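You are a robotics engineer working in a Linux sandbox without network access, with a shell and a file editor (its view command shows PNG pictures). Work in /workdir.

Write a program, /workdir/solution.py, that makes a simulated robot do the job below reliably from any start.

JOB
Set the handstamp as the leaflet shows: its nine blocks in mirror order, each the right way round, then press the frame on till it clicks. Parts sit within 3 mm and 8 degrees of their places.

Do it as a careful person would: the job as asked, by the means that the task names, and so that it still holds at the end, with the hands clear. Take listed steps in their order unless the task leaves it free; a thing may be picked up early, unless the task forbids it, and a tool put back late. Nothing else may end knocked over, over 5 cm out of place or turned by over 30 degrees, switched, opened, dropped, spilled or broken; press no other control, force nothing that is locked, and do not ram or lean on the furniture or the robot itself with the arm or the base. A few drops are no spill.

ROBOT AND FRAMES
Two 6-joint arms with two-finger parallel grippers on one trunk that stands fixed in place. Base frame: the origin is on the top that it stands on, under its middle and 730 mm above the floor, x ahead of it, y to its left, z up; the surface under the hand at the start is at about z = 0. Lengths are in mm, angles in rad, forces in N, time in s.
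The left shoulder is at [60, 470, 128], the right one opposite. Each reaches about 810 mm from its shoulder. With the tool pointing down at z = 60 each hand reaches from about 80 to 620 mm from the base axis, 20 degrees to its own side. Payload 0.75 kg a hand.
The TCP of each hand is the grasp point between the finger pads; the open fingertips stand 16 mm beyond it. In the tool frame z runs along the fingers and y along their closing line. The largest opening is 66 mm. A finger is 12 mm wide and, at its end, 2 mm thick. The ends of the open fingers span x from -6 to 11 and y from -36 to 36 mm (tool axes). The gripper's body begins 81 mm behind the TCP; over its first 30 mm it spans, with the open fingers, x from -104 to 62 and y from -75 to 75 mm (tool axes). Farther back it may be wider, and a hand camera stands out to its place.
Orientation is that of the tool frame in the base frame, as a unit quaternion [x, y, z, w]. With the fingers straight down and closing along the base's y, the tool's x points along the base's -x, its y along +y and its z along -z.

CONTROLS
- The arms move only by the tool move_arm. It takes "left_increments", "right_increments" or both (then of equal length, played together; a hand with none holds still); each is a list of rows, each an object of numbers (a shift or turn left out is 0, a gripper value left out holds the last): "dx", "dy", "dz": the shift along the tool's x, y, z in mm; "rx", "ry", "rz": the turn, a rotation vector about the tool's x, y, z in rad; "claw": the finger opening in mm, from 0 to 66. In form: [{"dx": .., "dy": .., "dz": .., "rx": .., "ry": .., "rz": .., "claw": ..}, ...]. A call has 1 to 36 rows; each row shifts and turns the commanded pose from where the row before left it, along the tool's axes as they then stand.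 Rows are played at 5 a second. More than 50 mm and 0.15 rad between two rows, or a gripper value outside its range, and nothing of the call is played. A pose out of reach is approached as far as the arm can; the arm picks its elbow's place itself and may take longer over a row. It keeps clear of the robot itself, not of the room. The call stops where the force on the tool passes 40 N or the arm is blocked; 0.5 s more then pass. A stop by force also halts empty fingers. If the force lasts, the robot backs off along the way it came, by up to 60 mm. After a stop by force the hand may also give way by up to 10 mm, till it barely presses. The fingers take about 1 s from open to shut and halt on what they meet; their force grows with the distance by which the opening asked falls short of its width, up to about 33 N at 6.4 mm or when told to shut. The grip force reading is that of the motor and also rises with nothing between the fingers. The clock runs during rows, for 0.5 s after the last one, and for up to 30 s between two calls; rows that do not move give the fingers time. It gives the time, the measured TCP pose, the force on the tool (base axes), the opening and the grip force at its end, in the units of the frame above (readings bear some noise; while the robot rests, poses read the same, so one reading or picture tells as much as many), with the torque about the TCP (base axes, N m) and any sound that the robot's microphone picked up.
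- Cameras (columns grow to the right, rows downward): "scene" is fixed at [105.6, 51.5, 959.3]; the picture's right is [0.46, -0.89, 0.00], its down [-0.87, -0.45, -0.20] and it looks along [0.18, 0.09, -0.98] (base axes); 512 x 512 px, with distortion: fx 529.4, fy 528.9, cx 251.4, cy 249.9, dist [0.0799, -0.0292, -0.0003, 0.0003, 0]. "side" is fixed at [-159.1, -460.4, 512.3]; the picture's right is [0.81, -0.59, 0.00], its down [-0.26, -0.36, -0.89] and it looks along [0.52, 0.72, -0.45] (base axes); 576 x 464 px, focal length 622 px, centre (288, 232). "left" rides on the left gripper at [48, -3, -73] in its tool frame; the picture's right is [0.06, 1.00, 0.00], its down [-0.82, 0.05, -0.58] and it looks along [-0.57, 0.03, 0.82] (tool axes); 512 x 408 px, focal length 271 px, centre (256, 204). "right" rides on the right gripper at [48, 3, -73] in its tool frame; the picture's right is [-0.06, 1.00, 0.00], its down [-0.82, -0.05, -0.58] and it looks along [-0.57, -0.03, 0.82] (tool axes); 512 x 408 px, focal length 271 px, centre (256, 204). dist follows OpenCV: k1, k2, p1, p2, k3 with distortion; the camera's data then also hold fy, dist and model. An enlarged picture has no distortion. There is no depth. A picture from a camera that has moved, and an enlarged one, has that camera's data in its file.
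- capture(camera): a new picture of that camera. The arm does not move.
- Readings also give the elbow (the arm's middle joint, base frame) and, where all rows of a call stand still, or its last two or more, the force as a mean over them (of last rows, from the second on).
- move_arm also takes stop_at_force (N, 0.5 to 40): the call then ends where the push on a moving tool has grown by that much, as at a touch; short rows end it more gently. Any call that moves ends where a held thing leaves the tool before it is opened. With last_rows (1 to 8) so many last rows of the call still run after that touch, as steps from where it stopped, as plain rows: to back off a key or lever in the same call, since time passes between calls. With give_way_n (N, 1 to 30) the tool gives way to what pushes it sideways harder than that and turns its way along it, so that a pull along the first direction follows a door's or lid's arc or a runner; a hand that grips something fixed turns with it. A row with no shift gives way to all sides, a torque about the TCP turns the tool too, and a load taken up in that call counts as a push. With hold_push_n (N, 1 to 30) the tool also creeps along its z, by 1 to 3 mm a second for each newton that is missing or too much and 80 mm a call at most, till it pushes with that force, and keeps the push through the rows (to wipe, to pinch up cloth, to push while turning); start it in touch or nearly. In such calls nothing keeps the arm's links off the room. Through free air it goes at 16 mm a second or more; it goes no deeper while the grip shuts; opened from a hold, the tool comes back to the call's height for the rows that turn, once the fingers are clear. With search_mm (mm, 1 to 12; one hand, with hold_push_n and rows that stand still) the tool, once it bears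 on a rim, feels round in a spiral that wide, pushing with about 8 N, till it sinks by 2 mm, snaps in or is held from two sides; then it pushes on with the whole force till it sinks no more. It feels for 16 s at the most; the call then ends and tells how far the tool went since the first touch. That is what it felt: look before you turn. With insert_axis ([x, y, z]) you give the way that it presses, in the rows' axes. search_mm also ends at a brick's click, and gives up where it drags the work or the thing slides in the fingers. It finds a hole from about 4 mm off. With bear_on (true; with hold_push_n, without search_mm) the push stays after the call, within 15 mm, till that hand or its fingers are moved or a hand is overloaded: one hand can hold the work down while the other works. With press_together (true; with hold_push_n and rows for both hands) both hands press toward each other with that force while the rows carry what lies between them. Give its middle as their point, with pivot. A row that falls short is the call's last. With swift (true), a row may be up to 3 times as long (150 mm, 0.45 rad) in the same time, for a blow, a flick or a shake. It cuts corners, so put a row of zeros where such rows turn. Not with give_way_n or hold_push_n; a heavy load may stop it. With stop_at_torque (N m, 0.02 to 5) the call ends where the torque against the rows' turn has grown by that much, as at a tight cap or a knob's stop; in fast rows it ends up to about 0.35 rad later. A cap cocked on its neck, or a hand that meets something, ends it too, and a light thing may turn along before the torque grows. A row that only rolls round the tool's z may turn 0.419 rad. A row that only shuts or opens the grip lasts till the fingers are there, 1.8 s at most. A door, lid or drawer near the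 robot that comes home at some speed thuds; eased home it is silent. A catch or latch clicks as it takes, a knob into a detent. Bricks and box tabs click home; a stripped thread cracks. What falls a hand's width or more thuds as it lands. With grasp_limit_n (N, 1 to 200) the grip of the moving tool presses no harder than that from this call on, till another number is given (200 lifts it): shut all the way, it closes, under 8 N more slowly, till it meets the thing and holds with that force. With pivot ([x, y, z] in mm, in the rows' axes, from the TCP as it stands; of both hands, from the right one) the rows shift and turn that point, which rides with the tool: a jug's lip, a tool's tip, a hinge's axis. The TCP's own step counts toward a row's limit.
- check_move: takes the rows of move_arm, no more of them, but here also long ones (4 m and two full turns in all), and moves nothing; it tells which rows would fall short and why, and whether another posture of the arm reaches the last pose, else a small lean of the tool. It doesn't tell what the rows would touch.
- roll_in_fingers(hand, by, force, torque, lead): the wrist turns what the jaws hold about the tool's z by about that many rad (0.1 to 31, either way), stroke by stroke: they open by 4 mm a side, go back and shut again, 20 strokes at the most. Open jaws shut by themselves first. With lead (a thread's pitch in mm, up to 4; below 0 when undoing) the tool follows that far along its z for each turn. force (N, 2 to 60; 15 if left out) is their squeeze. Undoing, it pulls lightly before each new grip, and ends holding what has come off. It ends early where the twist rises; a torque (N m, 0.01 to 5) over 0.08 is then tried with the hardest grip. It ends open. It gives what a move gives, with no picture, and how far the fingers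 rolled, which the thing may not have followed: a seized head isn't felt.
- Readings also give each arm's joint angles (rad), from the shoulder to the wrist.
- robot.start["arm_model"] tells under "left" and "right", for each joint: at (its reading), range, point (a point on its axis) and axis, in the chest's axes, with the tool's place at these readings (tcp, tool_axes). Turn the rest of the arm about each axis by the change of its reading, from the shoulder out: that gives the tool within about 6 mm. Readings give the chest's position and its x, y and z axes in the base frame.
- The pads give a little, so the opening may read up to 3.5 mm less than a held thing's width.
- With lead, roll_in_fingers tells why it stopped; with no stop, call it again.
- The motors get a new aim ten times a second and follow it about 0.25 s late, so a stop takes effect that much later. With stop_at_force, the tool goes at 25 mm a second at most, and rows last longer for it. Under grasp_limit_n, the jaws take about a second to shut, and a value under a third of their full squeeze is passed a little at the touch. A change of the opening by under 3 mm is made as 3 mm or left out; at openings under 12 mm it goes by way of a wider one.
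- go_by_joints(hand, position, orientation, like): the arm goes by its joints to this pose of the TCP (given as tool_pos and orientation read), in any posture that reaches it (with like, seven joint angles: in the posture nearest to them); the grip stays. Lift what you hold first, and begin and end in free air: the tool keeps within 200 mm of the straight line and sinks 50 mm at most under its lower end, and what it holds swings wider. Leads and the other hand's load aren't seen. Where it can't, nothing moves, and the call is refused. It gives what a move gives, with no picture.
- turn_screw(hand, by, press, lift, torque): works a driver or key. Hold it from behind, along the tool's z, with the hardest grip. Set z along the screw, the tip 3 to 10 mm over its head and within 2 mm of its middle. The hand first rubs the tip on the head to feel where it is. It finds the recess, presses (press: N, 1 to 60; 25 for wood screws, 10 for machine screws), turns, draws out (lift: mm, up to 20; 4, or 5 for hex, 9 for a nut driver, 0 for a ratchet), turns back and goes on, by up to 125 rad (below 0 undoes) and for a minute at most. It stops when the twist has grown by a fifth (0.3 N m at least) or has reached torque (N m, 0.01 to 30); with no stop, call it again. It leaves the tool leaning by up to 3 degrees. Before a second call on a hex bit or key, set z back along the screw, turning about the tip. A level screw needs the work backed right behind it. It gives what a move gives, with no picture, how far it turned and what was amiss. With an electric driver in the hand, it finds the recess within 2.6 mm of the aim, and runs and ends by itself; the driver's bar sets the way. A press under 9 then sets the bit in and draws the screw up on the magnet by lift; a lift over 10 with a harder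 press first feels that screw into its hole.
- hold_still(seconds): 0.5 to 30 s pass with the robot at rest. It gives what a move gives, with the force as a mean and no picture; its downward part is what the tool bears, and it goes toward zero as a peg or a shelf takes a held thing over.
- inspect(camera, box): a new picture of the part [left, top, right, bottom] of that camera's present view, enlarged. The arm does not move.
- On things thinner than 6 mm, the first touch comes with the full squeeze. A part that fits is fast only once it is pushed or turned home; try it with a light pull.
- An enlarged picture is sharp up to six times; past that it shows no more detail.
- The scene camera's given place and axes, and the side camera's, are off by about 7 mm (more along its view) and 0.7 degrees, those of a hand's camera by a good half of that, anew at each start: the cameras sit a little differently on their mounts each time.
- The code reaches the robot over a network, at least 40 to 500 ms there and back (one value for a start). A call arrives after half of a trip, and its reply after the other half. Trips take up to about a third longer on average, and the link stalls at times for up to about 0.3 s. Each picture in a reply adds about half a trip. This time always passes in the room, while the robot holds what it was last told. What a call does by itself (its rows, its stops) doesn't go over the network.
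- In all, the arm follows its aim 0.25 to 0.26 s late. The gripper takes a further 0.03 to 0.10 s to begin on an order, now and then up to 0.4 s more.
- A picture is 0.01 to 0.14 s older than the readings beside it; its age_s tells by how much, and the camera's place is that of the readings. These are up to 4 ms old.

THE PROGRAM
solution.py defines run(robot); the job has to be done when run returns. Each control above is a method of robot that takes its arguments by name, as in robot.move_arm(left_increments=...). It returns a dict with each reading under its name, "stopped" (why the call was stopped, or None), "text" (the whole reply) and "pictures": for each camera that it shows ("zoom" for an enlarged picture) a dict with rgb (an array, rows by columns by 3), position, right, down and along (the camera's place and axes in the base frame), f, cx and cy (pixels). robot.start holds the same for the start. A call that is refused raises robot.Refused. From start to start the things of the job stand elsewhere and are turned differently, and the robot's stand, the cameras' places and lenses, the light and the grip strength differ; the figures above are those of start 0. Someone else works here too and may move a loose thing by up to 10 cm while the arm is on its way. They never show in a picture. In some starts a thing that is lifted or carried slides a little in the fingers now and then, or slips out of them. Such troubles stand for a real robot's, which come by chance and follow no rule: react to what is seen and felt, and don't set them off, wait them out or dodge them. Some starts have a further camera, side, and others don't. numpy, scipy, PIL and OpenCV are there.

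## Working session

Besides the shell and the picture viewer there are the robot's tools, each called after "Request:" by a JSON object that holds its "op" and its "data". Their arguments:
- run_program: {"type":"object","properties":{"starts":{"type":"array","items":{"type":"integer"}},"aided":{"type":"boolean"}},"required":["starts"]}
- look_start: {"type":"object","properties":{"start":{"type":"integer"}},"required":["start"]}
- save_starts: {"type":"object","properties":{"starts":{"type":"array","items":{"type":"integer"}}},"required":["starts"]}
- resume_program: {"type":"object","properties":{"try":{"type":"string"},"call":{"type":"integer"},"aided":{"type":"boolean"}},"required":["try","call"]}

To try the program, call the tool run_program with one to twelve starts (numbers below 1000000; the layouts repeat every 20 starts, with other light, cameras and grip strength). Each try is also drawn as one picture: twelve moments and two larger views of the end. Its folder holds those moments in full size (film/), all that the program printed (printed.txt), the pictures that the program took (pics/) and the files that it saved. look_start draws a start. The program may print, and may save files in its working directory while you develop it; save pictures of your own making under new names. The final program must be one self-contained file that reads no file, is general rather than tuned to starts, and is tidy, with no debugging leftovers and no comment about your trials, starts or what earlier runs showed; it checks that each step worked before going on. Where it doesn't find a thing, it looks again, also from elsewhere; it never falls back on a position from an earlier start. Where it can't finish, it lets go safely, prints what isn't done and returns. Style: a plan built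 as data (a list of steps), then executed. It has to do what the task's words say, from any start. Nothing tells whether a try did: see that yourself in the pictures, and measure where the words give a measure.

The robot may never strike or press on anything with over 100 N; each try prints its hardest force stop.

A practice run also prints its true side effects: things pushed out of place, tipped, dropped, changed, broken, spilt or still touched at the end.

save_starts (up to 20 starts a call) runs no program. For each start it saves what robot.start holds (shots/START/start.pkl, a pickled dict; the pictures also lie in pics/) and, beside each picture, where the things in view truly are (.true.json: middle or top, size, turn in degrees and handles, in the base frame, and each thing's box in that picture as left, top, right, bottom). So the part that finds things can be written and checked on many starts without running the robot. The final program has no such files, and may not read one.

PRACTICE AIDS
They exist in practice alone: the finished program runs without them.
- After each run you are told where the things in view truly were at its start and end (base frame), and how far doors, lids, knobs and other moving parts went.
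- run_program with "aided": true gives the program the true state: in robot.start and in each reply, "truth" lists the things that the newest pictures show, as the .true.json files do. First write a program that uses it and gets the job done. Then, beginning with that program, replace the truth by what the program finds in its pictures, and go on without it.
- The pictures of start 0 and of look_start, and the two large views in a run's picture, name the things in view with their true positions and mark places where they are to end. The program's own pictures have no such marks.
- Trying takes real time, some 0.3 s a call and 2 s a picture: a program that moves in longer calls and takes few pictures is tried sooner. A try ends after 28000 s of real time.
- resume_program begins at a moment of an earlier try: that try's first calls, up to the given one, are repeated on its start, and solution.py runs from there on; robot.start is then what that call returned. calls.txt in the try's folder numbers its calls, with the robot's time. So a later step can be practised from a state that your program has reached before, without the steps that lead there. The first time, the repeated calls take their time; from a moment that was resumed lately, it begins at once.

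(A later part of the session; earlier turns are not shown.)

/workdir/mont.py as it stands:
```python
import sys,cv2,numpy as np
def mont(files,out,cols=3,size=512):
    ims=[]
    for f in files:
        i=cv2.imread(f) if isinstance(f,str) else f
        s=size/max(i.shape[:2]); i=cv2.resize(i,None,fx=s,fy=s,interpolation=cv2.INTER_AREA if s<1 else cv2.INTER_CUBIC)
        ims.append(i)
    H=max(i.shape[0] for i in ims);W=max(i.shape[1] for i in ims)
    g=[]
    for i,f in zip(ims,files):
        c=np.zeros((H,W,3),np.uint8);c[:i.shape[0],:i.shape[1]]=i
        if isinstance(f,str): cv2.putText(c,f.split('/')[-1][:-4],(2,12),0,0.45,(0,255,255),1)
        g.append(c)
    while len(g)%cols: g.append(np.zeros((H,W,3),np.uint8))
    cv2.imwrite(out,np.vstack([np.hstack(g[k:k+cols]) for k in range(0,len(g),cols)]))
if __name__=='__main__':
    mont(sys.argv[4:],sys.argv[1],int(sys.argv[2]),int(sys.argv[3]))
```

```bash
cd /workdir; sed -n 1,330p src/f_job.py
```

```text
# ---------------------------------------------------------------- the job

TRAVEL_Z = 135.0
PAD_X = 3.0
FINGERTIPS = np.array([PAD_X, 0, TIP_Z])
TURNS = (0.0, np.pi, np.pi / 2, -np.pi / 2)
PITCHES = (0.0, 0.2, -0.13, -0.26, 0.4)
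LOOKOUTS = ((290, 90), (180, 160), (290, 260))   # on each arm's own side
FRAME_GRIPS = (-34, -42, -50, -26, 0, 25)   # best is where the camera looks straight down on the window's end


def pinch(x, height, yaw=0.0, pitch=0.0):
    """The tool's pose on a part, with the fingertips at this place of it; pitch leans it to its camera's side."""
    height += 4 * abs(pitch)
    return shift(x, 0, height) @ spin(yaw) @ DOWNWARD @ pose(turn=rot((0, -pitch, 0))) @ pose(-FINGERTIPS)


def pitch_cost(pitch):
    """Leaning away from the camera is the worse, as it hides a block's side."""
    return 300 * pitch if pitch > 0 else -500 * pitch


def width_in(grip):
    """The width of a block's stem between the fingers."""
    return 2 * STEM[int(abs(grip[1, 1]) > 0.5)]


def aim(arm, part, relative, pivot=FINGERTIPS):
    """The reading at which the tool will stand so on a level part that it sees from its present pose.

    The tool truly leans against its reading, so the part seems to lean; the way to it is turned back by that.
    """
    here, wanted = arm.tool[:3, 3], part @ relative
    lean = rot(np.cross(part[:3, 2], UP))
    return arm.chain.eased(pose(here + lean @ (wanted[:3, 3] - here), wanted[:3, :3]), pivot)


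def offset(T):
    return np.r_[T[:3, 3], rotvec(T)]


def strain(arm, tool):
    """What it costs the arm to come down to this pose: nothing while swing and elbow have room, inf out of reach."""
    low, high = (arm.chain.posture(T) for T in (tool, at_height(tool, TRAVEL_Z)))
    if low is None or high is None or low[0] > Chain.SWING + 0.025:
        return np.inf
    return 8000 * max(low[0] + 0.012 - Chain.SWING, 0) + 1200 * max(0.9 - low[2], 0)


def reaches(arm, tool):
    return strain(arm, tool) < np.inf


def cheapest(options, otherwise):
    """Of options that begin with their cost, the rest of the best one."""
    best = min(options, key=lambda option: option[0], default=[np.inf])
    if best[0] == np.inf:
        raise Setback(otherwise)
    return best[1:]


class Slid(Setback):
    """The part has moved in the fingers."""


class Job:
    def __init__(self, robot):
        self.link, self.reader = Link(robot), GlyphReader()
        self.arms = [Arm(self.link, side) for side in ("left", "right")]
        self.scene, self.bench = Camera(robot, "scene"), Bench(self.reader)
        self.holder_for = {}    # the holder's pose as each arm sees it
        self.trued = {}         # the holder's pose on the bench and for the arm, when the arm was trued by it
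        self.lost = set(self.arms)  # the arms that have to find the holder
        self.failures = collections.Counter()   # how often an arm did not get a block into its pocket
        self.blocked = []       # grips to which the fingers did not get down
        self.working = None     # the arm that is out over the board
        self.load = None        # what that arm holds: a glyph or "frame"
        self.held = None        # the pose of that part in the tool's axes
        self.taken_from = None  # where that part lay
        self.prepared = self.laid = False

    @property
    def clicked(self):
        return self.laid and any(sound in self.link.sounds for sound in ("snap", "click"))

    # ------------------------------------------------------------ getting about

    def home(self, arm):
        return pose(arm.chain.shoulder + (240, 0, 110)) @ DOWNWARD

    def take_turn(self, arm):
        """Parks the arm that worked last, unless it is this one."""
        if self.working not in (None, arm):
            self.lift(self.working)
            self.working.move(self.home(self.working))
        self.working = arm

    def lift(self, arm):
        if arm.tool[2, 3] < TRAVEL_Z - 10:
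            arm.move(at_height(arm.tool, TRAVEL_Z), pace=15)

    def travel(self, arm, goal, claw=None):
        """Goes to the place above the goal, over the top of everything."""
        self.take_turn(arm)
        self.lift(arm)
        arm.move(at_height(goal, TRAVEL_Z), claw)

    def for_arm(self, arm, T):
        """Where this arm finds a pose that the scene camera gave."""
        return shift(*(self.holder_for[arm] - self.bench.holder)[:2, 3]) @ T if arm in self.holder_for else T

    def clearance(self, part, tool, opening):
        """How far the hand stays from other things; less where it has met something before."""
        met = sum(norm((tool - T)[:2, 3]) < 25 and abs(tool[:3, 1] @ T[:3, 1]) > 0.9 for T in self.blocked)
        room = room_at(apply(tool, hand_points(opening)), self.bench.obstacles(part)).min()
        return min(room, 3 if met else 30) - 2 * met

    # ------------------------------------------------------------ looking with the hand's camera

    def search(self, what, find):
        """Looks for a thing with the hands' cameras from high up, one place after the other."""
        for (x, y), arm in itertools.product(LOOKOUTS, self.arms):
            self.take_turn(arm)
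            self.lift(arm)
            arm.move(shift(x, y * np.sign(arm.chain.shoulder[1])) @ pinch(0, 225), claw=0)
            T = find(arm.look)
            if T is not None:
                return inv(self.for_arm(arm, np.eye(4))) @ T
        raise Setback(f"{what} is not found")

    def fit_holder(self, arm, guess, reach, rolls):
        """Finds the holder by its outline, then fits its pockets too, beginning at each of these rolls."""
        seated, shot, fits = self.bench.seated, arm.look(), []
        outline = holder_model(seated, GREY, pockets=False, sides=True, glyphs=seated)
        top, whole = holder_model(seated, GREY, pockets=False, glyphs=seated), holder_model(seated, glyphs=seated)
        rough = sweep(shot, outline, guess, grid(span(reach, 2), span(reach, 2), span(reach / 4, reach / 4)),
                      span(reach / 160, 0.04), blur=1.5, most=160)
        rough = fit([shot], outline, rough, (6, 6, 10, 1e-4, 0.06, 0.06), (8, 6, 4, 2, 1)).pose
        shots = self.look_along(arm, rough, -10, ROW_TOP * bool(seated))
        for roll in rolls:
            start = fit(shots, top, rough @ pose(turn=rot((roll, 0, 0))), (6, 6, 10, 1e-4, 0.05, 0.06), (4, 2, 1)).pose
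            fits.append(fit(shots, whole, start, (6, 6, 10, 0.03, 0.03, 0.06), (2, 1.2, 0.7, 0.5)))
        best = max(f.found for f in fits)
        return next(f for f in fits if f.found > best - 0.05)

    def sight_holder(self, arm):
        """Corrects the arm's kinematics by the holder, seen first from across it and then along it."""
        holder, arm.chain.zero = self.bench.holder, arm.given.zero.copy()
        self.lost.add(arm)
        spots = sorted(grid(span(135, 15), (0, 15, 30)), key=lambda spot: abs(spot[0]) + 3 * spot[1])
        for yaw, reach, rolls in ((np.pi / 2, 40, span(0.15, 0.025)), (0, 8, sorted(span(0.16, 0.04), key=abs))):
            places = (at_height(holder @ shift(*spot) @ pinch(0, 0, yaw), TRAVEL_Z) for spot in spots)
            for place in [T for T in places if strain(arm, T) == 0][:12:4]:
                self.travel(arm, place, claw=66)
                seen = self.fit_holder(arm, holder, reach, rolls)
                if seen.found > (0.65 if self.bench.seated else 0.8):
                    break
            else:
                raise Setback(f"the {arm.side} camera does not find the holder")
            # From across, the holder's roll shows too poorly to be of use.
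            roll = rotvec(inv(levelled(seen.pose)) @ seen.pose)[0] * bool(yaw)
            holder = arm.true_up(seen.pose @ pose(turn=rot((-roll, 0, 0))), self.bench.holder)
        self.holder_for[arm], self.trued[arm] = holder, (self.bench.holder, holder)
        self.lost.discard(arm)

    def sight_block(self, arm, glyph, guess, reach):
        """The pose of this block, if it shows within reach of the guess."""
        for half in (reach, reach + 15):
            shot = arm.look(around(guess, (half + 12,) * 2, 0, GLYPH_TOP))
            found = self.reader.read(shot, guess, (half + 5,) * 2)
            if glyph in found:
                break
        else:
            raise Setback(f"block {glyph} is not where it was")
        rough = found[glyph][1]
        if glyph in SAME_BOTH_WAYS and rough[:3, 0] @ guess[:3, 0] < 0:
            rough = rough @ spin(np.pi)
        seen = fit([shot], block_model(glyph, PALE), rough, (5, 5, 10, 0.04, 0.04, 0.1), (2, 1.4, 0.9, 0.5),
                   placed(self.holder_for[arm], HOLDER_SOLIDS))
        if seen.red < 0.4:
            raise Setback(f"block {glyph} is not seen clearly")
        return seen.pose

    def sight_frame(self, arm, guess, reach):
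        """The pose of the frame, if it shows within reach of the guess."""
        model, shot = frame_model(), arm.look(around(guess, np.add(FRAME, reach)))
        rough = sweep(shot, model, guess, grid(span(reach, reach / 15), span(reach, reach / 15), (-4, 0, 4)),
                      span(reach / 100, reach / 600), blur=max(0.6, reach / 25), most=160)
        seen = fit([shot], model, rough, (6, 6, 6, 0.02, 0.04, 0.05), (4, 3, 2, 1, 0.6))
        if seen.found < 0.55:
            raise Setback("the frame is not where it was")
        return seen.pose

    def look_along(self, arm, part, low, high):
        """Enlarged pictures of a long part, piece by piece."""
        tool, cuts = inv(part) @ arm.tool, np.linspace(-92, 92, 4)
        if tool[0, 0] < -0.5:
            near = max(tool[0, 3] - 50, -85)
            cuts = near + (92 - near) * np.array([0, 0.25, 0.55, 1])
        return [arm.look(apply(part, grid((a, b), (-22, 22), (low, high)))) for a, b in zip(cuts, cuts[1:])]

    def gauge(self, arm, slid=False):
        """Measures how the part sits in the fingers, searching widely if it has slid or does not show as expected."""
        guess, frame = arm.tool @ self.held, self.load == "frame"
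        if arm.opening < (28 if frame else 8):
            raise Setback("the part has slipped out of the fingers")
        model, closing = frame_model() if frame else block_model(self.load, PALE), inv(self.held)[:3, 1]
        model.middle = apply(inv(self.held), FINGERTIPS - 3 * UP)
        slack = np.r_[2 - abs(closing), 0.015 + 0.07 * abs(closing)]

        def measure(rough):
            shots = self.look_along(arm, rough, -5, 15) if frame else [
                arm.look(around(rough, (16, 16), -4, GLYPH_TOP + 4))]
            return fit(shots, model, rough, slack, (3, 2, 1, 0.6, 0.4))

        seen = Fit(guess) if slid else measure(guess)
        if seen.found < 0.8:
            shot = arm.look(None if frame else around(guess, (22, 22), -10, GLYPH_TOP + 8))
            rough = sweep(shot, model, guess, grid(span(9, 0.6), [0], span(9, 0.6)) @ inv(self.held)[:3, :3].T,
                          span(0.5, 0.025 if frame else 0.05), axis=closing)
            seen = max(seen, measure(rough), key=lambda f: f.found)
        if seen.found < (0.68 if seen.red > 0.85 else 0.78):
            raise Setback("the part is not held as it should be")
        self.held = inv(arm.tool) @ seen.pose

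    def sight_pocket(self, arm, search=0.0):
        """The held block's shift and turn from the mouth of its pocket."""
        holder, x, block = self.holder_for[arm], POCKET_X[self.load], arm.tool @ self.held
        model = holder_model(self.bench.seated, glyphs=[glyph for glyph in self.bench.seated if POCKET_X[glyph] < x])
        shot = arm.look(np.vstack([around(holder @ shift(x - 14), (24, 21)), around(block, (8, 10), 0, GLYPH_TOP)]))
        seen = fit([shot], glyph_model(self.load), block, (3, 3, 0.01, 0.001, 0.001, 0.001), (3, 1.5, 0.8, 0.5))
        if seen.red < 0.6 or norm((seen.pose - block)[:3, 3]) > 0.45:
            raise Slid(f"block {self.load} has moved in the fingers")
        screens, starts, seen = placed(block, BLOCK_SOLIDS, 0.7), [holder], Fit(holder)
        if search:
            shifts = grid(span(search, 0.7), span(search, 0.7), span(4, 2))
            starts = [sweep(shot, model, holder, shifts, screens=screens), holder]
        for start in starts + [holder @ shift(*step) for step in grid(span(search + 2, 2), [0], (0, 3, -3))]:
            other = fit([shot], model, holder, (4, 4, 4, 0.02, 0.01, 0.03), (2, 1.2, 0.7, 0.5), screens, start, (x, 0, 0))
            seen = other if other.found > seen.found + 0.06 else seen
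            if seen.found > 0.78:
                break
        if seen.found < 0.62:
            self.lost.add(arm)
            raise Setback(f"the {arm.side} camera does not find the pocket")
        self.holder_for[arm] = seen.pose
        return offset(inv(seen.pose @ shift(x)) @ block)

    def is_seated(self, arm, glyph):
        """Looks from above whether the block stands down in its pocket, and notes that."""
        soles = self.holder_for[arm] @ shift(POCKET_X[glyph], 0, -POCKET[2])
        top = shift(z=GLYPH_TOP)
        off = offset(inv(soles @ top) @ self.sight_block(arm, glyph, soles, 8) @ top)
        # One that stands higher shows farther from the camera, which is surer than its measured height.
        eye = (inv(soles @ top) @ arm.tool @ arm.mount)[:3, 3]
        shows_at = off[:2] + (off - np.r_[eye, 0, 0, 0])[:2] * off[2] / (eye[2] - off[2])
        if norm(shows_at) < 4.5 and shows_at @ unit(eye[:2]) > -2.5 and off[2] < 7 and abs(off[5]) < 0.14:
            self.bench.seated.add(glyph)
            del self.bench.blocks[glyph]
        return glyph in self.bench.seated

    def sight_row(self, arm, shots, search, screens=()):
        holder, model = self.holder_for[arm], row_model()
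        rough = holder
        if search:
            rough = sweep(shots[1], model, holder, grid(span(search, 0.7), span(search, 0.7), span(4, 2)),
                          span(0.02, 0.02), screens)
        seen = fit(shots, model, holder, (4, 4, 3, 0.005, 0.01, 0.03), (2, 1.2, 0.7, 0.5), screens, rough)
        if seen.red < 0.5:
            self.lost.add(arm)
            raise Setback(f"the {arm.side} camera does not find the row of blocks")
        self.holder_for[arm] = seen.pose

    def sight_window(self, arm, way, search=0.0):
        """The held frame's shift and turn from the top of the holder."""
        frame = arm.tool @ self.held
        shots = self.look_along(arm, self.holder_for[arm] @ way, 5, 30 + 5 * search)
        seen = fit(shots, frame_model(), frame, (1, 1, 1, 0.003, 0.03, 0.02), (1.2, 0.7, 0.5),
                   placed(self.holder_for[arm], ROW_SOLIDS, 0.7))
        if seen.found < 0.75 or norm(gap(frame, seen.pose)[3:]) > 0.03:
            raise Slid("the frame has moved in the fingers")
        self.held = inv(arm.tool) @ seen.pose
        self.sight_row(arm, shots, search, placed(seen.pose, FRAME_SOLIDS, 0.3))
        return offset(inv(self.holder_for[arm] @ way) @ seen.pose)

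    def sight_stamp(self, arm, way, search):
        """Finds the row, and looks whether the frame lies down round it."""
        shots = self.look_along(arm, self.holder_for[arm] @ way, 0, 20)
        self.sight_row(arm, shots, search)
        rest = self.holder_for[arm] @ way @ shift(z=FRAME_REST)
        seen = fit(shots, frame_model(), rest, (2, 2, 2, 0.01, 0.01, 0.02), (3, 2, 1, 0.6),
                   placed(self.holder_for[arm], ROW_SOLIDS, 0.7))
        self.laid = seen.found > 0.7 and norm((seen.pose - rest)[:3, 3]) < 5
        if not self.laid:
            raise Setback("the frame does not lie on the holder")

    # ------------------------------------------------------------ choosing arms, grips and places

    def setting_costs(self, arm, glyph):
        """The pitches with which this arm can bring a block to its pocket, and what each costs."""
        pocket = self.holder_for[arm] @ shift(POCKET_X[glyph])
        costs = {pitch: strain(arm, pocket @ pinch(0, 12, 0, pitch)) for pitch in PITCHES}
        return {pitch: cost + pitch_cost(pitch) + 300 * self.failures[arm, glyph]
                for pitch, cost in costs.items() if cost < np.inf}

    def plan_block(self, glyph):
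        """The arm, the block's pose and the grip on it, and whether they take it straight to its pocket."""
        ways, options = [self.bench.blocks[glyph] @ spin(yaw) for yaw in TURNS[:1 + (glyph in SAME_BOTH_WAYS)]], []
        for arm in self.arms:
            setting = self.setting_costs(arm, glyph)
            for block, yaw, pitch in itertools.product(ways, TURNS[::len(ways)], PITCHES):
                direct = yaw == 0 and pitch in setting
                cost = setting[pitch] if direct else 450 + 200 * (yaw in TURNS[2:]) + pitch_cost(pitch)
                cost += strain(arm, self.for_arm(arm, block) @ pinch(0, 12, yaw, pitch))
                cost += 0.3 * norm(block[:3, 3] - arm.chain.shoulder)
                for height in (12, 17) if cost < np.inf else ():
                    grip = pinch(0, height, yaw, pitch)
                    tight = max(3 - self.clearance(glyph, block @ grip, width_in(grip) + 8), 0)
                    options.append((cost + 400 * tight + 25 * height, arm, block, grip, direct))
        return cheapest(options, f"block {glyph} is out of reach")

    def free_spot(self, arm, glyph, grip):
        """Where to stand a block so that it can be taken straight to its pocket."""
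        spots = apply(self.bench.board, grid(span(300, 10), np.arange(-100, 71, 10), [0]))
        room = room_at(spots + 5 * UP, self.bench.obstacles(glyph))
        setter, pitch = cheapest([(cost, other, pitch) for other in self.arms
                                  for pitch, cost in self.setting_costs(other, glyph).items()] + [(1e6, arm, 0)], "")
        takers = ((arm, grip), (setter, pinch(0, 12, 0, pitch)))
        far = np.max([np.linalg.norm(spots - other.chain.shoulder, axis=1) for other, _ in takers], 0)
        for spot in spots[np.argsort(0.05 * abs(far - 400) + (far - 540).clip(0) - room.clip(max=45))[:80]]:
```

```bash
cd /workdir; sed -n 331,610p src/f_job.py; cat drop.py hooks.py debug.py
```

```text
            for yaw in TURNS:
                T = pose(spot) @ spin(yaw_of(self.bench.holder) + yaw)
                if all(self.clearance(glyph, T @ hold, 26) > 8 and strain(other, self.for_arm(other, T) @ hold) == 0
                       for other, hold in takers):
                    return T
        raise Setback(f"there is no room to put block {glyph} down")

    def ways_on(self, xs, height):
        """The cost, arm, grip and way round of the ways to bring a hand onto the frame on the holder."""
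        for arm, x, yaw, pitch in itertools.product(self.arms, xs, TURNS[:2], (0.0, 0.2, 0.4)):
            grip = pinch(x, height, 0, pitch)
            cost = strain(arm, self.holder_for[arm] @ spin(yaw) @ grip) + pitch_cost(pitch) + 5 * abs(x - xs[0])
            if cost < np.inf:
                yield cost, arm, grip, spin(yaw)

    def plan_frame(self):
        """The arm, the grip, the frame's pose for that grip, and its way round on the holder."""
        options = []
        for (cost, arm, grip, way), yaw in itertools.product(self.ways_on(FRAME_GRIPS, 2), TURNS[:2]):
            frame, holder = self.bench.frame @ spin(yaw), self.bench.holder @ way
            cost += strain(arm, self.for_arm(arm, frame) @ grip) + 150 * abs(yaw_of(inv(holder) @ frame))
            cost += max(norm((T @ grip)[:3, 3] - arm.chain.shoulder) for T in (frame, holder))
            tight = max(4 - self.clearance("frame", frame @ grip, 48), 0)
            options.append((cost + 100 * tight, arm, grip, frame, way))
        return cheapest(options, "the frame is out of reach")

    # ------------------------------------------------------------ picking up and putting down

    def look_for(self, arm, guess, grip, opening, sight):
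        """The pose of a part as it shows from high above its grip, or failing that from nearby."""
        above = guess @ grip @ shift(z=(guess @ grip)[2, 3] - TRAVEL_Z)
        places = [above, guess @ grip] + [above @ shift(*aside) for aside in ((25, 0), (0, 20), (0, -20))]
        for place in [T for T in places if reaches(arm, T)][:3]:
            self.travel(arm, place, claw=opening)
            try:
                part = sight(guess, 25)
            except Setback:
                continue
            if norm((part - guess)[:2, 3]) < 22 and abs(yaw_of(inv(guess) @ part)) < 0.3:
                return part
            break
        raise Setback("the part is not where it was")

    def pick(self, arm, name, guess, grip, opening, force, sight):
        """Brings the open fingers down to their grip on a part, looking where it is on the way, and lifts it."""
        self.taken_from = guess
        part = self.look_for(arm, self.for_arm(arm, guess), grip, opening, sight)
        arm.move(aim(arm, part, shift(z=30) @ grip), pace=15)
        part = sight(part, 10)
        for _ in range(6):
            arm.approach(aim(arm, part, shift(z=18) @ grip))
            part = sight(part, 8)
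            off = (inv(part) @ arm.tool @ inv(grip))[:3, 3]
            if norm(off[:2]) < 1.3:
                break
        if norm(off[:2]) > 2.5:
            raise Setback("the fingers do not get over the part")
        level = arm.tool[2, 3] - off[2]
        arm.sink(arm.chain.forward(arm.aimed)[0][2, 3] - level)
        for _ in range(2):
            if arm.tool[2, 3] > level + 1.5 and arm.push < 8:
                arm.sink(0.8 * (arm.tool[2, 3] - level))
        if arm.tool[2, 3] > level + 4:
            self.blocked.append(guess @ grip)
            raise Setback("the fingers do not get down beside the part")
        arm.grip(0, force)
        self.load, self.held = name, inv(grip)
        if not opening - 16 < arm.opening < opening - 5:
            self.release(arm)
            raise Setback("the fingers missed the part")
        arm.rise(25, learn=False)
        self.gauge(arm)

    def release(self, arm):
        arm.grip(min(max(arm.opening, 14) + 9, 66))
        self.load = None
        arm.rise(25, learn=False)

    def put_down(self, arm, spot):
        """Lowers the held part onto the board till it bears there, and lets go."""
        spot = self.for_arm(arm, spot)
        self.travel(arm, spot @ inv(self.held))
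        try:
            self.gauge(arm)
        finally:
            goal = spot @ shift(z=12) @ inv(self.held)
            arm.move(shift(z=10) @ goal, pace=15)
            arm.approach(goal)
            for _ in range(8):
                height, push = arm.tool[2, 3], arm.push
                if not arm.sink(3) or height - arm.tool[2, 3] < 1.2 and arm.push > max(push + 1.5, 5):
                    break
            self.release(arm)

    def fit_in(self, arm, place, sight, top, margins, levels):
        """Lines the held part up just above the top of what takes it, and lowers it through the levels.

        place gives the pose that the part's heights count from, sight its shift and turn from there;
        margins tells from that how much of the play it uses up.
        """
        def hover(height, descent, bias):
            goal = aim(arm, place(), shift(*bias, top + height) @ inv(self.held), self.held[:3, 3])
            arm.approach(goal, descent, -place()[:3, 0])

        sight(6)
        hover(20, 20, (0, 0))
        sight(3)
        bias, landings = np.zeros(2), 0
        for attempt in range(24):
            hover(3.3, 10, bias)
            off = start = sight(0)
            if norm(off[:2] - bias) > 4.5:
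                raise Setback("the part does not line up with its place")
            if margins(off - np.r_[bias, 0, 0, 0, 0]) > 0.5 + 0.03 * attempt:
                continue
            for level in levels:
                arm.sink(off[2] - level)
                off = sight(0)
                if off[2] > level + 2.5 and arm.push < 6:
                    arm.sink(off[2] - level)
                    off = sight(0)
                if off[2] > level + 2.5:
                    break
            else:
                return off[2]
            landings += 1
            bias = ((start - off)[:2] * 0.6 * (landings < 3)).clip(-0.6, 0.6)
            bias += turned(np.array([0.2 + 0.13 * landings, 0]), 2.4 * landings)
            arm.rise(top + 8 - off[2], learn=False)
        raise Setback("the part does not go into its place")

    def bring(self, arm, place, *fitting):
        """Carries the held part to its place and fits it in, measuring it anew where it slides on the way."""
        for _ in range(5):
            self.travel(arm, place() @ inv(self.held))
            try:
                return self.fit_in(arm, place, *fitting)
            except Slid:
                self.lift(arm)
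                asides = [shift(*self.bench.holder[:2, 1] * y) @ arm.tool for y in (45, -45, 0)]
                arm.move(next((T for T in asides if reaches(arm, T)), arm.tool))
                self.gauge(arm, True)
                self.check_hold()
        raise Setback("the part keeps sliding in the fingers")

    def check_hold(self):
        tips, pitch = apply(inv(self.held), FINGERTIPS), np.arctan2(-self.held[0, 2], -self.held[2, 2])
        low, high = (-1, 6) if self.load == "frame" else (9.5, 20)
        if not -0.33 < pitch < 0.55 or not low < tips[2] < high:
            raise Setback("the part sits badly in the fingers")

    def let_go(self):
        """Puts down what a hand still holds, on a free spot or else where it came from, and draws the hands back."""
        arm = self.working
        if self.load and arm.opening < 8:
            self.load = None
        if self.load in GLYPHS:
            with contextlib.suppress(Setback):
                self.put_down(arm, self.free_spot(arm, self.load, inv(self.held)))
        if self.load:
            with contextlib.suppress(Setback):
                self.put_down(arm, self.taken_from)
        self.take_turn(None)

    # ------------------------------------------------------------ the steps

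    def prepare(self):
        """Parks both arms and has each camera find its own fingers."""
        for arm in self.arms * (not self.prepared):
            arm.anchor()
            arm.move(self.home(arm), claw=36)
            for nudge in ((0, 0, -40), (-50, 0, -40), (0, 60, -60), (40, -40, -60), (0, 0, 0)):
                if arm.find_fingers():
                    break
                arm.move(shift(*nudge) @ self.home(arm))
            else:
                raise Setback(f"the {arm.side} camera does not show its fingers clearly")
        self.prepared = True

    def survey(self):
        self.take_turn(None)
        if not self.bench.row_is_in_place(self.scene.take):
            holder = self.bench.find_holder(self.scene.take)
            self.bench.holder = self.search("the holder", self.bench.find_holder) if holder is None else holder
            self.take_turn(None)
        self.bench.take_stock(self.scene.take)

    def true_arms(self):
        """Has each arm find the holder, and again if that has moved. Under the frame it is followed from above."""
        for arm in self.arms[::-1]:
            if self.laid:
                self.holder_for[arm] = self.bench.holder @ inv(self.trued[arm][0]) @ self.trued[arm][1]
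            elif arm in self.lost or norm((self.trued[arm][0] - self.bench.holder)[:3]) > 3:
                self.sight_holder(arm)

    def set_block(self, glyph):
        for _ in range(4):
            if glyph in self.bench.seated:
                return
            if glyph not in self.bench.blocks:
                self.bench.blocks[glyph] = self.search(
                    f"block {glyph}", lambda look: self.bench.find_blocks(look).get(glyph))
            arm, block, grip, direct = self.plan_block(glyph)
            if self.bench.in_pocket(glyph, block, 6):
                self.travel(arm, self.for_arm(arm, block) @ grip, claw=23)
                if self.is_seated(arm, glyph):
                    return
            spot = None if direct else self.free_spot(arm, glyph, grip)
            self.pick(arm, glyph, block, grip, width_in(grip) + 8, 20,
                      lambda guess, reach: self.sight_block(arm, glyph, guess, reach))
            if direct:
                try:
                    return self.seat_block(arm, glyph)
                except Setback:
                    self.failures[arm, glyph] += 1
                    raise
            self.put_down(arm, spot)
            self.bench.blocks[glyph] = spot
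        raise Setback(f"block {glyph} cannot be brought to its pocket")

    def seat_block(self, arm, glyph):
        def pocket():
            return self.holder_for[arm] @ shift(POCKET_X[glyph])

        self.check_hold()
        height = self.bring(arm, pocket, lambda search: self.sight_pocket(arm, search), 0.0,
                            lambda off: max(abs(off[:2]) + abs(off[5]) * np.array(FOOT[1::-1])), (-4.5,))
        arm.sink(height + POCKET[2] + 0.3)
        self.release(arm)
        if not self.is_seated(arm, glyph):
            raise Setback(f"block {glyph} does not stand in its pocket")

    def check_row(self):
        self.survey()
        if self.bench.seated != set(TEXT):
            raise Setback("the row does not read as it should")

    def lay_frame(self):
        if self.laid:
            return
        if self.bench.frame is None:
            self.bench.frame = self.search("the frame", self.bench.find_frame)
        arm, grip, frame, way = self.plan_frame()
        self.travel(arm, self.holder_for[arm] @ way @ grip, claw=48)
        self.sight_row(arm, self.look_along(arm, self.holder_for[arm] @ way, 0, 20), 7)
        self.pick(arm, "frame", frame, grip, 48, 200, lambda guess, reach: self.sight_frame(arm, guess, reach))
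        self.check_hold()
        self.link.sounds = ""
        self.bring(arm, lambda: self.holder_for[arm] @ way, lambda search: self.sight_window(arm, way, search), ROW_TOP,
                   lambda off: max(0.6 * abs(off[0]), abs(off[1]) + 64 * abs(off[5])), (ROW_TOP - 6.5, FRAME_REST))
        self.release(arm)
        self.laid, self.bench.frame = True, None

    def press_frame(self):
        """Presses with a fingertip on each of the frame's rails."""
        for x in (0, -40, 40):
            options = [(cost + 100 * norm(gap(arm.tool, self.bench.holder @ way @ press)[3:])
                        + 100 * (arm is not self.working), arm, press, way)
                       for cost, arm, press, way in self.ways_on([x], FRAME_REST + FRAME[2])]
            if self.clicked or not options:
                continue
            arm, press, way = cheapest(options, "the frame is out of reach")
            self.travel(arm, self.holder_for[arm] @ way @ press, claw=24)
            self.sight_stamp(arm, way, 6)
            for height in (20, 5):
                arm.approach(aim(arm, self.holder_for[arm] @ way, shift(z=height) @ press))
                self.sight_stamp(arm, way, 3)
            for _ in range(24):
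                if not arm.sink(2.5) or self.clicked or arm.push > 38:
                    break
            arm.rise(30, learn=False)
        if not self.clicked:
            raise Setback("the frame does not click")
def drop_test(job, glyph):
    rng = np.random.default_rng(ord(glyph) + int(abs(job.bench.holder[1, 3])))
    arm, grip, direct = job.plan_block(glyph)
    job.pick(arm, glyph, job.bench.blocks[glyph], grip, width_in(grip) + 8, 20, lambda guess, reach: job.sight_block(arm, glyph, guess, reach))
    job.lift(arm); here = arm.tool; goal = job.holder_for[arm] @ shift(POCKET_X[glyph]); t = 1.0 if glyph in "N7" else rng.uniform(0.1, 0.8)
    mid = shift(*((goal - here)[:2, 3] * t)) @ here
    if reaches(arm, mid): arm.move(mid)
    far = shift(*(unit((goal - here)[:2, 3]) * 30 * (t < 1)), -20 * (t == 1)) @ arm.tool
    arm.move(far if reaches(arm, far) else arm.tool, claw=19, pace=8); job.load = None; arm.grip(30)
    name = [k for k, v in NAMES.items() if v == glyph][0]; job.take_turn(None); job.bench.camera.take()
    now = STATE["truth"][name]; log("DROP", glyph, round(t, 2), now)
    for arm in sorted(job.arms, key=lambda a: norm(a.chain.shoulder - now[:3])):
        T = shift(now[0], now[1], 0) @ spin(rng.uniform(-1, 1) - np.pi / 2) @ pinch(0, 0)
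        if reaches(arm, T @ shift(z=-60)):
            job.travel(arm, T, claw=23); arm.look(around(shift(*now[:3]), (37, 37), -12, 12)); log("LOOK", glyph, arm.side); break
    job.survey()
Job.drop_test = drop_test
PLAN[3:] = [("drop " + g, drop_test, g) for g in TEXT] + [("end", Job.survey)]
TRIES = 1
for n in ("set_block", "pick", "put_down", "seat_block", "lay_frame", "press_frame", "let_go", "check_row", "prepare", "true_arms"): wrap_method(Job, n, before=True)
def o6(v): return v * np.repeat([1, 57.3], 3)
wrap_method(Arm, "find_fingers", lambda s, r: (bool(r), p6(s.mount)[:3]))
wrap_method(Job, "sight_holder", lambda s, r, arm: p6(spin(np.pi/2) @ s.holder_for[arm]))
wrap_method(Bench, "take_stock", lambda s, r, *a: "H %s seated %s | %s | F %s" % (p6(s.holder)[[0, 1, 5]], "".join(g for g in TEXT if g in s.seated), " ".join("%s%s" % (g, p6(T)[[0, 1, 5]].round().astype(int).tolist()) for g, T in s.blocks.items()), None if s.frame is None else p6(s.frame)[[0, 1, 5]]))
wrap_method(Job, "sight_block", lambda s, r, arm, g, guess, reach: "d %s tip %s" % (p6(inv(guess) @ r)[[0, 1, 2, 5]], p6(inv(r) @ arm.tool @ inv(pinch(0, 0)))))
wrap_method(Job, "sight_frame", lambda s, r, arm, guess, reach: "d %s tip %s" % (p6(inv(guess) @ r)[[0, 1, 2, 5]], p6(inv(r) @ arm.tool @ inv(pinch(0, 0)))))
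wrap_method(Job, "gauge", lambda s, r, *a: "held %s" % p6(inv(s.held) @ inv(pinch(0, 0))))
wrap_method(Job, "sight_pocket", lambda s, r, arm, *a: "off %s H %s" % (o6(r), p6(spin(np.pi/2) @ s.holder_for[arm] @ shift(POCKET_X[s.load]))))
wrap_method(Job, "sight_row", lambda s, r, arm, *a: "H %s" % p6(spin(np.pi/2) @ s.holder_for[arm]))
wrap_method(Job, "sight_window", lambda s, r, arm, *a: "OFF %s held %s" % (o6(r), p6(inv(s.held) @ inv(pinch(0, 0)))))
wrap_method(Job, "plan_block", lambda s, r, g: "%s %s %s clear %.1f" % (r[0].side, p6(r[2] @ inv(pinch(0, 0)))[[2, 4, 5]], r[3], s.clearance(g, r[1] @ r[2], width_in(r[2]) + 8)))
wrap_method(Job, "plan_frame", lambda s, r: "%s %s %s %s" % (r[0].side, p6(r[1] @ inv(pinch(0, 0)))[[0, 4]], p6(r[2])[5], p6(r[3])[5]))
wrap_method(Job, "free_spot", lambda s, r, *a: p6(r)[[0, 1, 5]])
wrap_method(Arm, "grip", lambda s, r, *a: (s.opening, s.reading("finger_force")))
wrap_method(Arm, "approach", lambda s, r, goal, *a: "miss %s" % o6(gap(goal, s.tool)))
wrap_method(Arm, "sink", lambda s, r, *a: "%s F %s" % (s.tool[:3, 3], s.reading("ft_force")))
wrap_method(Arm, "true_up", lambda s, r, seen, known: "seen %s zero %s" % (p6(inv(known) @ seen), (1000 * (s.chain.zero - s.given.zero)).round()))
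wrap_method(Job, "fit_holder", lambda s, r, arm, g, *a: (STATE.update(fits=[]), "%.2f %s" % (r.found, p6(inv(g) @ r.pose)))[1])
wrap_method(Job, "search", lambda s, r, *a: p6(r)[[0, 1, 2, 5]], True)

# ================================================================ DEBUG LAYER
import sys, pickle, traceback, time
np.set_printoptions(precision=2, suppress=True, linewidth=200)
LOG = open("log.txt", "w")
STATE = {"clock": 0, "call": 0, "truth": {}, "n": 0, "fits": []}
def log(*a):
    print("%6.1f c%d" % (STATE["clock"], STATE["call"]), *a, file=LOG, flush=True)
def p6(T):
    return np.r_[T[:3, 3], np.degrees(rotvec(T))]
NAMES={'retaining frame':'frame','letter m block':'M','letter i block':'I','letter n block':'N','letter t block':'T','figure four block':'4','figure seven block':'7','figure two block':'2','figure three block':'3','figure eight block':'8','letter k block':'K','letter a block':'A','figure six block':'6'}
KNOWN = ("stopped", "clock", "text", "pictures", "truth")
class Spy:
    def __init__(s, robot):
        s.r = robot; s.start = robot.start; s.Refused = robot.Refused
        s.rec = open("replies.pkl", "wb")
    def __getattr__(s, name):
        def f(**kw):
            r = getattr(s.r, name)(**kw); STATE["call"] += 1
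            STATE["clock"] = r.get("clock", STATE["clock"])
            for t in r.get("truth") or ():
                now = np.r_[t["centre"], t.get("yaw", 0), t.get("tilt", 0)]; old = STATE["truth"].get(t["name"])
                if old is not None and abs(now - old).max() > 1.5: log("TRUTH" if NAMES.get(t["name"], t["name"]) != getattr(getattr(PLAN, "job", None), "load", None) else "truth", NAMES.get(t["name"], t["name"]), now)
                if old is None or abs(now - old).max() > 1.5: STATE["truth"][t["name"]] = now
            if r.get("stopped"): log("STOPPED", name, r["stopped"])
            for k in r:
                if name != "inspect" and k not in KNOWN and not k.startswith(("left_", "right_", "chest", "stop", "head", "left joints", "right joints")): log("KEY", k, str(r[k])[:200])
            pickle.dump((name, kw, r), s.rec); s.rec.flush()
            return r
        return f
_fit = fit
def fit(shots, model, guess, slack, reaches, screens=(), start=None, middle=None):
    F = _fit(shots, model, guess, slack, reaches, screens, start, middle)
    for k, s in enumerate(shots):
        if not hasattr(s, "im"):
            s.im = s.image.astype(np.uint8)[..., ::-1].copy(); s.name = "f%04d.jpg" % (STATE["call"] - len(shots) + 1 + k); s.n = 0
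        for u in edges_in_view(s, model, F.pose, screens)[1]:
            cv2.circle(s.im, tuple(int(v) for v in (u - .5) * 16), 10, [(0, 255, 0), (255, 255, 0), (0, 255, 255)][s.n % 3], -1, cv2.LINE_AA, 4)
        cv2.imwrite(s.name, s.im); s.n += 1
    STATE["fits"].append("%s:%.2f/%.2f/%d" % (sys._getframe(1).f_code.co_name[-8:], F.found, F.red, F.count))
    return F
def wrap_method(cls, name, after=None, before=None):
    inner = getattr(cls, name, None)
    if inner is None: return
    def f(self, *a, **k):
        short = [x.side[0] if isinstance(x, Arm) else round(float(x), 1) if isinstance(x, float) else x for x in a if isinstance(x, (Arm, str, int, float))]
        if before: log(">", name, *short)
        try:
            r = inner(self, *a, **k)
        except Setback as e:
            if not getattr(e, "told", 0): log("SETBACK", name, e, " ".join(STATE["fits"])); STATE["fits"] = []; e.told = 1
            raise
        if after:
            log(" ", name, *short, after(self, r, *a), " ".join(STATE["fits"])); STATE["fits"] = []
        return r
    setattr(cls, name, f)
import base64, zlib
def snapshot(job, index):
    sides = {arm: arm.side for arm in job.arms}
    state = {k: v for k, v in vars(job).items() if k not in ("link", "arms", "bench", "reader", "scene")}
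    state["bench"] = {k: v for k, v in vars(job.bench).items() if k not in ("camera", "reader")}
    state["holder_for"] = {sides[a]: T for a, T in job.holder_for.items()}; state["trued"] = {sides[a]: T for a, T in job.trued.items()}; state["lost"] = [sides[a] for a in job.lost]; state.pop("failures"); state["working"] = sides.get(job.working)
    arms = [{**{k: v for k, v in vars(a).items() if isinstance(v, (np.ndarray, float, int, type(None)))}, "zero": a.chain.zero} for a in job.arms]
    pickle.dump((index, state, arms, {k: v for k, v in job.link.readings.items() if k not in ("pictures", "arm_model")}), open("state%04d.pkl" % STATE["call"], "wb"))
RESUMED = pickle.loads(zlib.decompress(base64.b64decode(RESUME))) if RESUME else None
_init = Job.__init__
def init(job, robot):
    _init(job, robot)
    if RESUMED:
        index, state, arms, readings = RESUMED[1]
        by = {a.side: a for a in job.arms}
        state["holder_for"] = {by[k]: T for k, T in state["holder_for"].items()}; state["trued"] = {by[k]: T for k, T in state["trued"].items()}; state["working"] = by.get(state["working"]); state["lost"] = {by[k] for k in state["lost"]}
        vars(job.bench).update(state.pop('bench')); vars(job).update(state); job.link.readings = readings
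        for a, d in zip(job.arms, arms):
            a.chain.zero = d.pop("zero"); vars(a).update(d)
        PLAN.first = index
    PLAN.job = job
Job.__init__ = init
class Plan(list):
    first = 0
    def __iter__(s):
        first, s.first = s.first, 0
        for i in range(first, len(s)):
            snapshot(s.job, i); yield (s[i][0], getattr(Job, s[i][1].__name__), *s[i][2:])
exec(HOOKS)
PLAN = Plan(PLAN)
_run = run
def run(robot):
    t0 = time.time()
    try:
        spy = Spy(robot)
        if RESUMED:
            spy.start = RESUMED[0]; STATE["call"] = RESUMED[2]
        pickle.dump(("start", {}, spy.start), spy.rec)
        _run(spy)
    except Exception:
        log(traceback.format_exc()); print(traceback.format_exc()[-150:])
    log("END real %.0f" % (time.time() - t0))
```

```bash
cd /workdir; ls runs | tail -30; cat st.py dev.py xs.py ed.py; grep -h "STOPPED" runs/02[4-7]*/log.txt | cut -c1-200 | head
```

```text
023_start109
023_start116
024_start103
024_start104
024_start106
024_start117
024_start118
024_start119
024_start129
024_start130
024_start131
024_start135
025_start104
025_start109
025_start117
025_start130
026_start109
026_start130
027_start140
027_start141
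027_start142
027_start143
027_start144
027_start145
027_start146
027_start147
027_start148
027_start149
027_start150
027_start151
import sys,re,glob
for d in sys.argv[1:]:
  for f in sorted(glob.glob(f'/workdir/runs/{d}*/log.txt')):
    L=[l for l in open(f)];print(f.split('/')[-2],L[-1].strip())
    cur=None;rows=[]
    for l in L:
        w=l.split()
        if len(w)<4: continue
        if w[2]=='>' and w[3] in('pick','lay_frame','press_frame'): cur={'n':' '.join(w[3:6]),'c':w[1],'app':0,'hov':0,'sink':0,'f':[],'ev':[],'g':[],'b':[]};rows.append(cur)
        if cur is None:
            if w[2] in('SETBACK','STOPPED','KEY'): print('  ',l.strip()[:130])
            continue
        if w[2]=='approach':
            if w[3]=='10': cur['hov']+=1
            elif w[3]=='miss': cur['app']+=1
        if w[2]=='sink': cur['sink']+=1
        if w[2]=='sight_pocket': cur['f'].append(float(w[-1].split(':')[1].split('/')[0]))
        if w[2] in('sight_block','sight_frame'): cur['b'].append(float(w[-1].split(':')[1].split('/')[0]))
        if w[2]=='gauge':
            v=re.search(r'held \[(.*?)\]',l).group(1).split();cur['g'].append('(%.1f %.1f p%.0f %s)'%(float(v[0]),float(v[2]),float(v[4]),w[-1].split(':')[-1][:4] if ':' in w[-1] else ''))
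        if w[2]=='put_down' or w[3]=='put_down': cur['ev'].append('relay')
        if w[2] in('SETBACK','STOPPED','KEY'): cur['ev'].append(w[1]+' '+' '.join(w[3:])[:70])
        if w[2]=='TRUTH' and w[3] not in cur['n'].split()[-1:]: cur['ev'].append(w[1]+' '+' '.join(w[3:]))
    for r in rows: print('  %-5s %-13s a%d h%d s%d'%(r['c'],r['n'],r['app'],r['hov'],r['sink']),'b%.2f'%min(r['b']) if r['b'] else '','p%.2f-%.2f'%(min(r['f']),max(r['f'])) if r['f'] else '',*r['g'],' | '.join(r['ev'])[:260])
import glob,pickle,json,sys,os
for f in sorted(glob.glob('/workdir/src/*.py')): exec(compile(open(f).read(),f,'exec'))
from mont import mont
np.set_printoptions(precision=2,suppress=True,linewidth=200)
def draw(shot,model,T,screens=(),im=None,col=(0,255,0),gain=1.0):
    im=np.clip(shot.image*gain,0,255).astype(np.uint8)[...,::-1].copy() if im is None else im
    for u in edges_in_view(shot,model,T,screens)[1]: cv2.circle(im,tuple(int(v) for v in (u-.5)*16),12,col,-1,cv2.LINE_AA,4)
    return im
def label(im,t,y=20): cv2.putText(im,t,(4,y),0,0.55,(0,255,255),1,cv2.LINE_AA); return im
def tool_of(r,side): return pose(r[side+'_tool_pos'],Rotation.from_quat(r[side+'_orientation']).as_matrix())
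NAMES={'letter m block':'M','letter i block':'I','letter n block':'N','letter t block':'T','figure four block':'4','figure seven block':'7','figure two block':'2','figure three block':'3','figure eight block':'8','letter k block':'K','letter a block':'A','figure six block':'6'}
def replies(run):
    f=open(glob.glob(f'/workdir/runs/{run}*')[0]+'/replies.pkl','rb');out=[]
    try:
        while 1: out.append(pickle.load(f))
    except EOFError: return out
class Fake:
    def __init__(s,start): s.start=start
def joint_log(run,side,a,b):
    R=replies(run);L=Link(Fake(R[0][2]));arm=Arm(L,side);cmd=None
    for i,(n,kw,r) in enumerate(R[1:],1):
        if 'clock' in r: L.readings=r
        if n=='go_by_joints' and kw['hand']==side: cmd=pose(kw['position'],Rotation.from_quat(kw['orientation']).as_matrix())
        if n=='move_arm' and side+'_increments' in kw:
            for w in kw[side+'_increments']: cmd=cmd@pose([w.get(k,0) for k in('dx','dy','dz')],rot([w.get(k,0) for k in('rx','ry','rz')]))
            if a<=i<=b:
                q=arm.joints;c=arm.given.inverse(cmd,q);print(i,r['clock'],len(kw[side+'_increments']),'q',(q*1000).round(1),'c-q',((c-q)*1000).round(1),np.array(r[side+'_tool_pos']))
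class Replay:
    def __init__(s,run,state=None):
        s.dir=glob.glob(f'/workdir/runs/{run}*')[0];s.R=replies(run)
        calls=sorted(int(f[-8:-4]) for f in glob.glob(s.dir+'/state*.pkl'));s.first=calls[0]
        s.job=Job(Fake(s.R[0][2]));s.by={a.side[0]:a for a in s.job.arms}
        if state is not None: s.load(state)
    def load(s,call):
        index,state,arms,readings=pickle.load(open(s.dir+'/state%04d.pkl'%call,'rb'))
        state['holder_for']={s.by[k[0]]:T for k,T in state['holder_for'].items()};state['working']=None;state.pop('lost',0);state['trued']={s.by[k[0]]:T for k,T in state.get('trued',{}).items()}
        vars(s.job.bench).update(state.pop('bench'));vars(s.job).update(state)
        for a,d in zip(s.job.arms,arms): a.chain.zero=d.pop('zero');vars(a).update(d)
    def shot(s,call):
        i=call-s.first;n,kw,r=s.R[i]
        s.job.link.readings=next(x[2] for x in s.R[i::-1] if 'clock' in x[2])
        sh=Shot(r['pictures']['zoom']);arm=s.by.get(kw['camera'][0]) if kw['camera'] in('left','right') else None
        if arm: sh.pose=arm.tool@arm.mount
        return sh,arm
def p6(T): return np.r_[T[:3,3],np.degrees(rotvec(T))]
import sys,re
from dev import *
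def grab(run,calls):
    f=open(glob.glob(f'runs/{run}*')[0]+'/replies.pkl','rb');out=[]
    for i in range(max(calls)+1):
        n,kw,r=pickle.load(f)
        if i in calls:
            p=glob.glob(f'runs/{run}*')[0]+'/f%04d.jpg'%i
            out.append(label(cv2.imread(p) if os.path.exists(p) else r['pictures']['zoom']['rgb'][...,::-1].copy(),'%s c%d'%(run[-3:],i),45))
    return out
if __name__=='__main__':
    ims=[]
    for a in sys.argv[3:]:
        run,cs=a.split(':');run=run.replace('/','_start');ims+=grab(run,[int(c) for c in cs.split(',')])
    mont(ims,'v/a.png',int(sys.argv[1]),int(sys.argv[2]))
def sub(f,a,b,n=1):
    f={'a':'a_geom','b':'b_models','c':'c_fit','d':'d_arm','e':'e_find','f':'f_job','g':'g_plan'}.get(f,f)
    f=f if '.' in f else f'/workdir/src/{f}.py'
    s=open(f).read(); assert a in s,(f,a[:70]); open(f,'w').write(s.replace(a,b) if n==0 else s.replace(a,b,n))
 712.2 c420 STOPPED move_arm stopped in row 4 (left hand): the force on the tool passed its limit at 40 N (the readings are from after the stop); the commanded pose is now the measured one
 755.9 c452 STOPPED move_arm stopped in row 4 (left hand): the force on the tool passed its limit at 44 N (the readings are from after the stop); the commanded pose is now the measured one
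 806.9 c488 STOPPED move_arm stopped in row 4 (left hand): the force on the tool passed its limit at 43 N (the readings are from after the stop); the commanded pose is now the measured one
 877.0 c555 STOPPED move_arm stopped in row 4 (left hand): the force on the tool passed its limit at 44 N (the readings are from after the stop); the commanded pose is now the measured one
 925.4 c590 STOPPED move_arm stopped in row 4 (left hand): the force on the tool passed its limit at 44 N (the readings are from after the stop); the commanded pose is now the measured one
 967.6 c621 STOPPED move_arm stopped in row 5 (left hand): the force on the tool passed its limit at 43 N (the readings are from after the stop); the commanded pose is now the measured one
 642.6 c392 STOPPED move_arm stopped in row 2 (right hand): the held thing left the tool; the commanded pose is now the measured one
```

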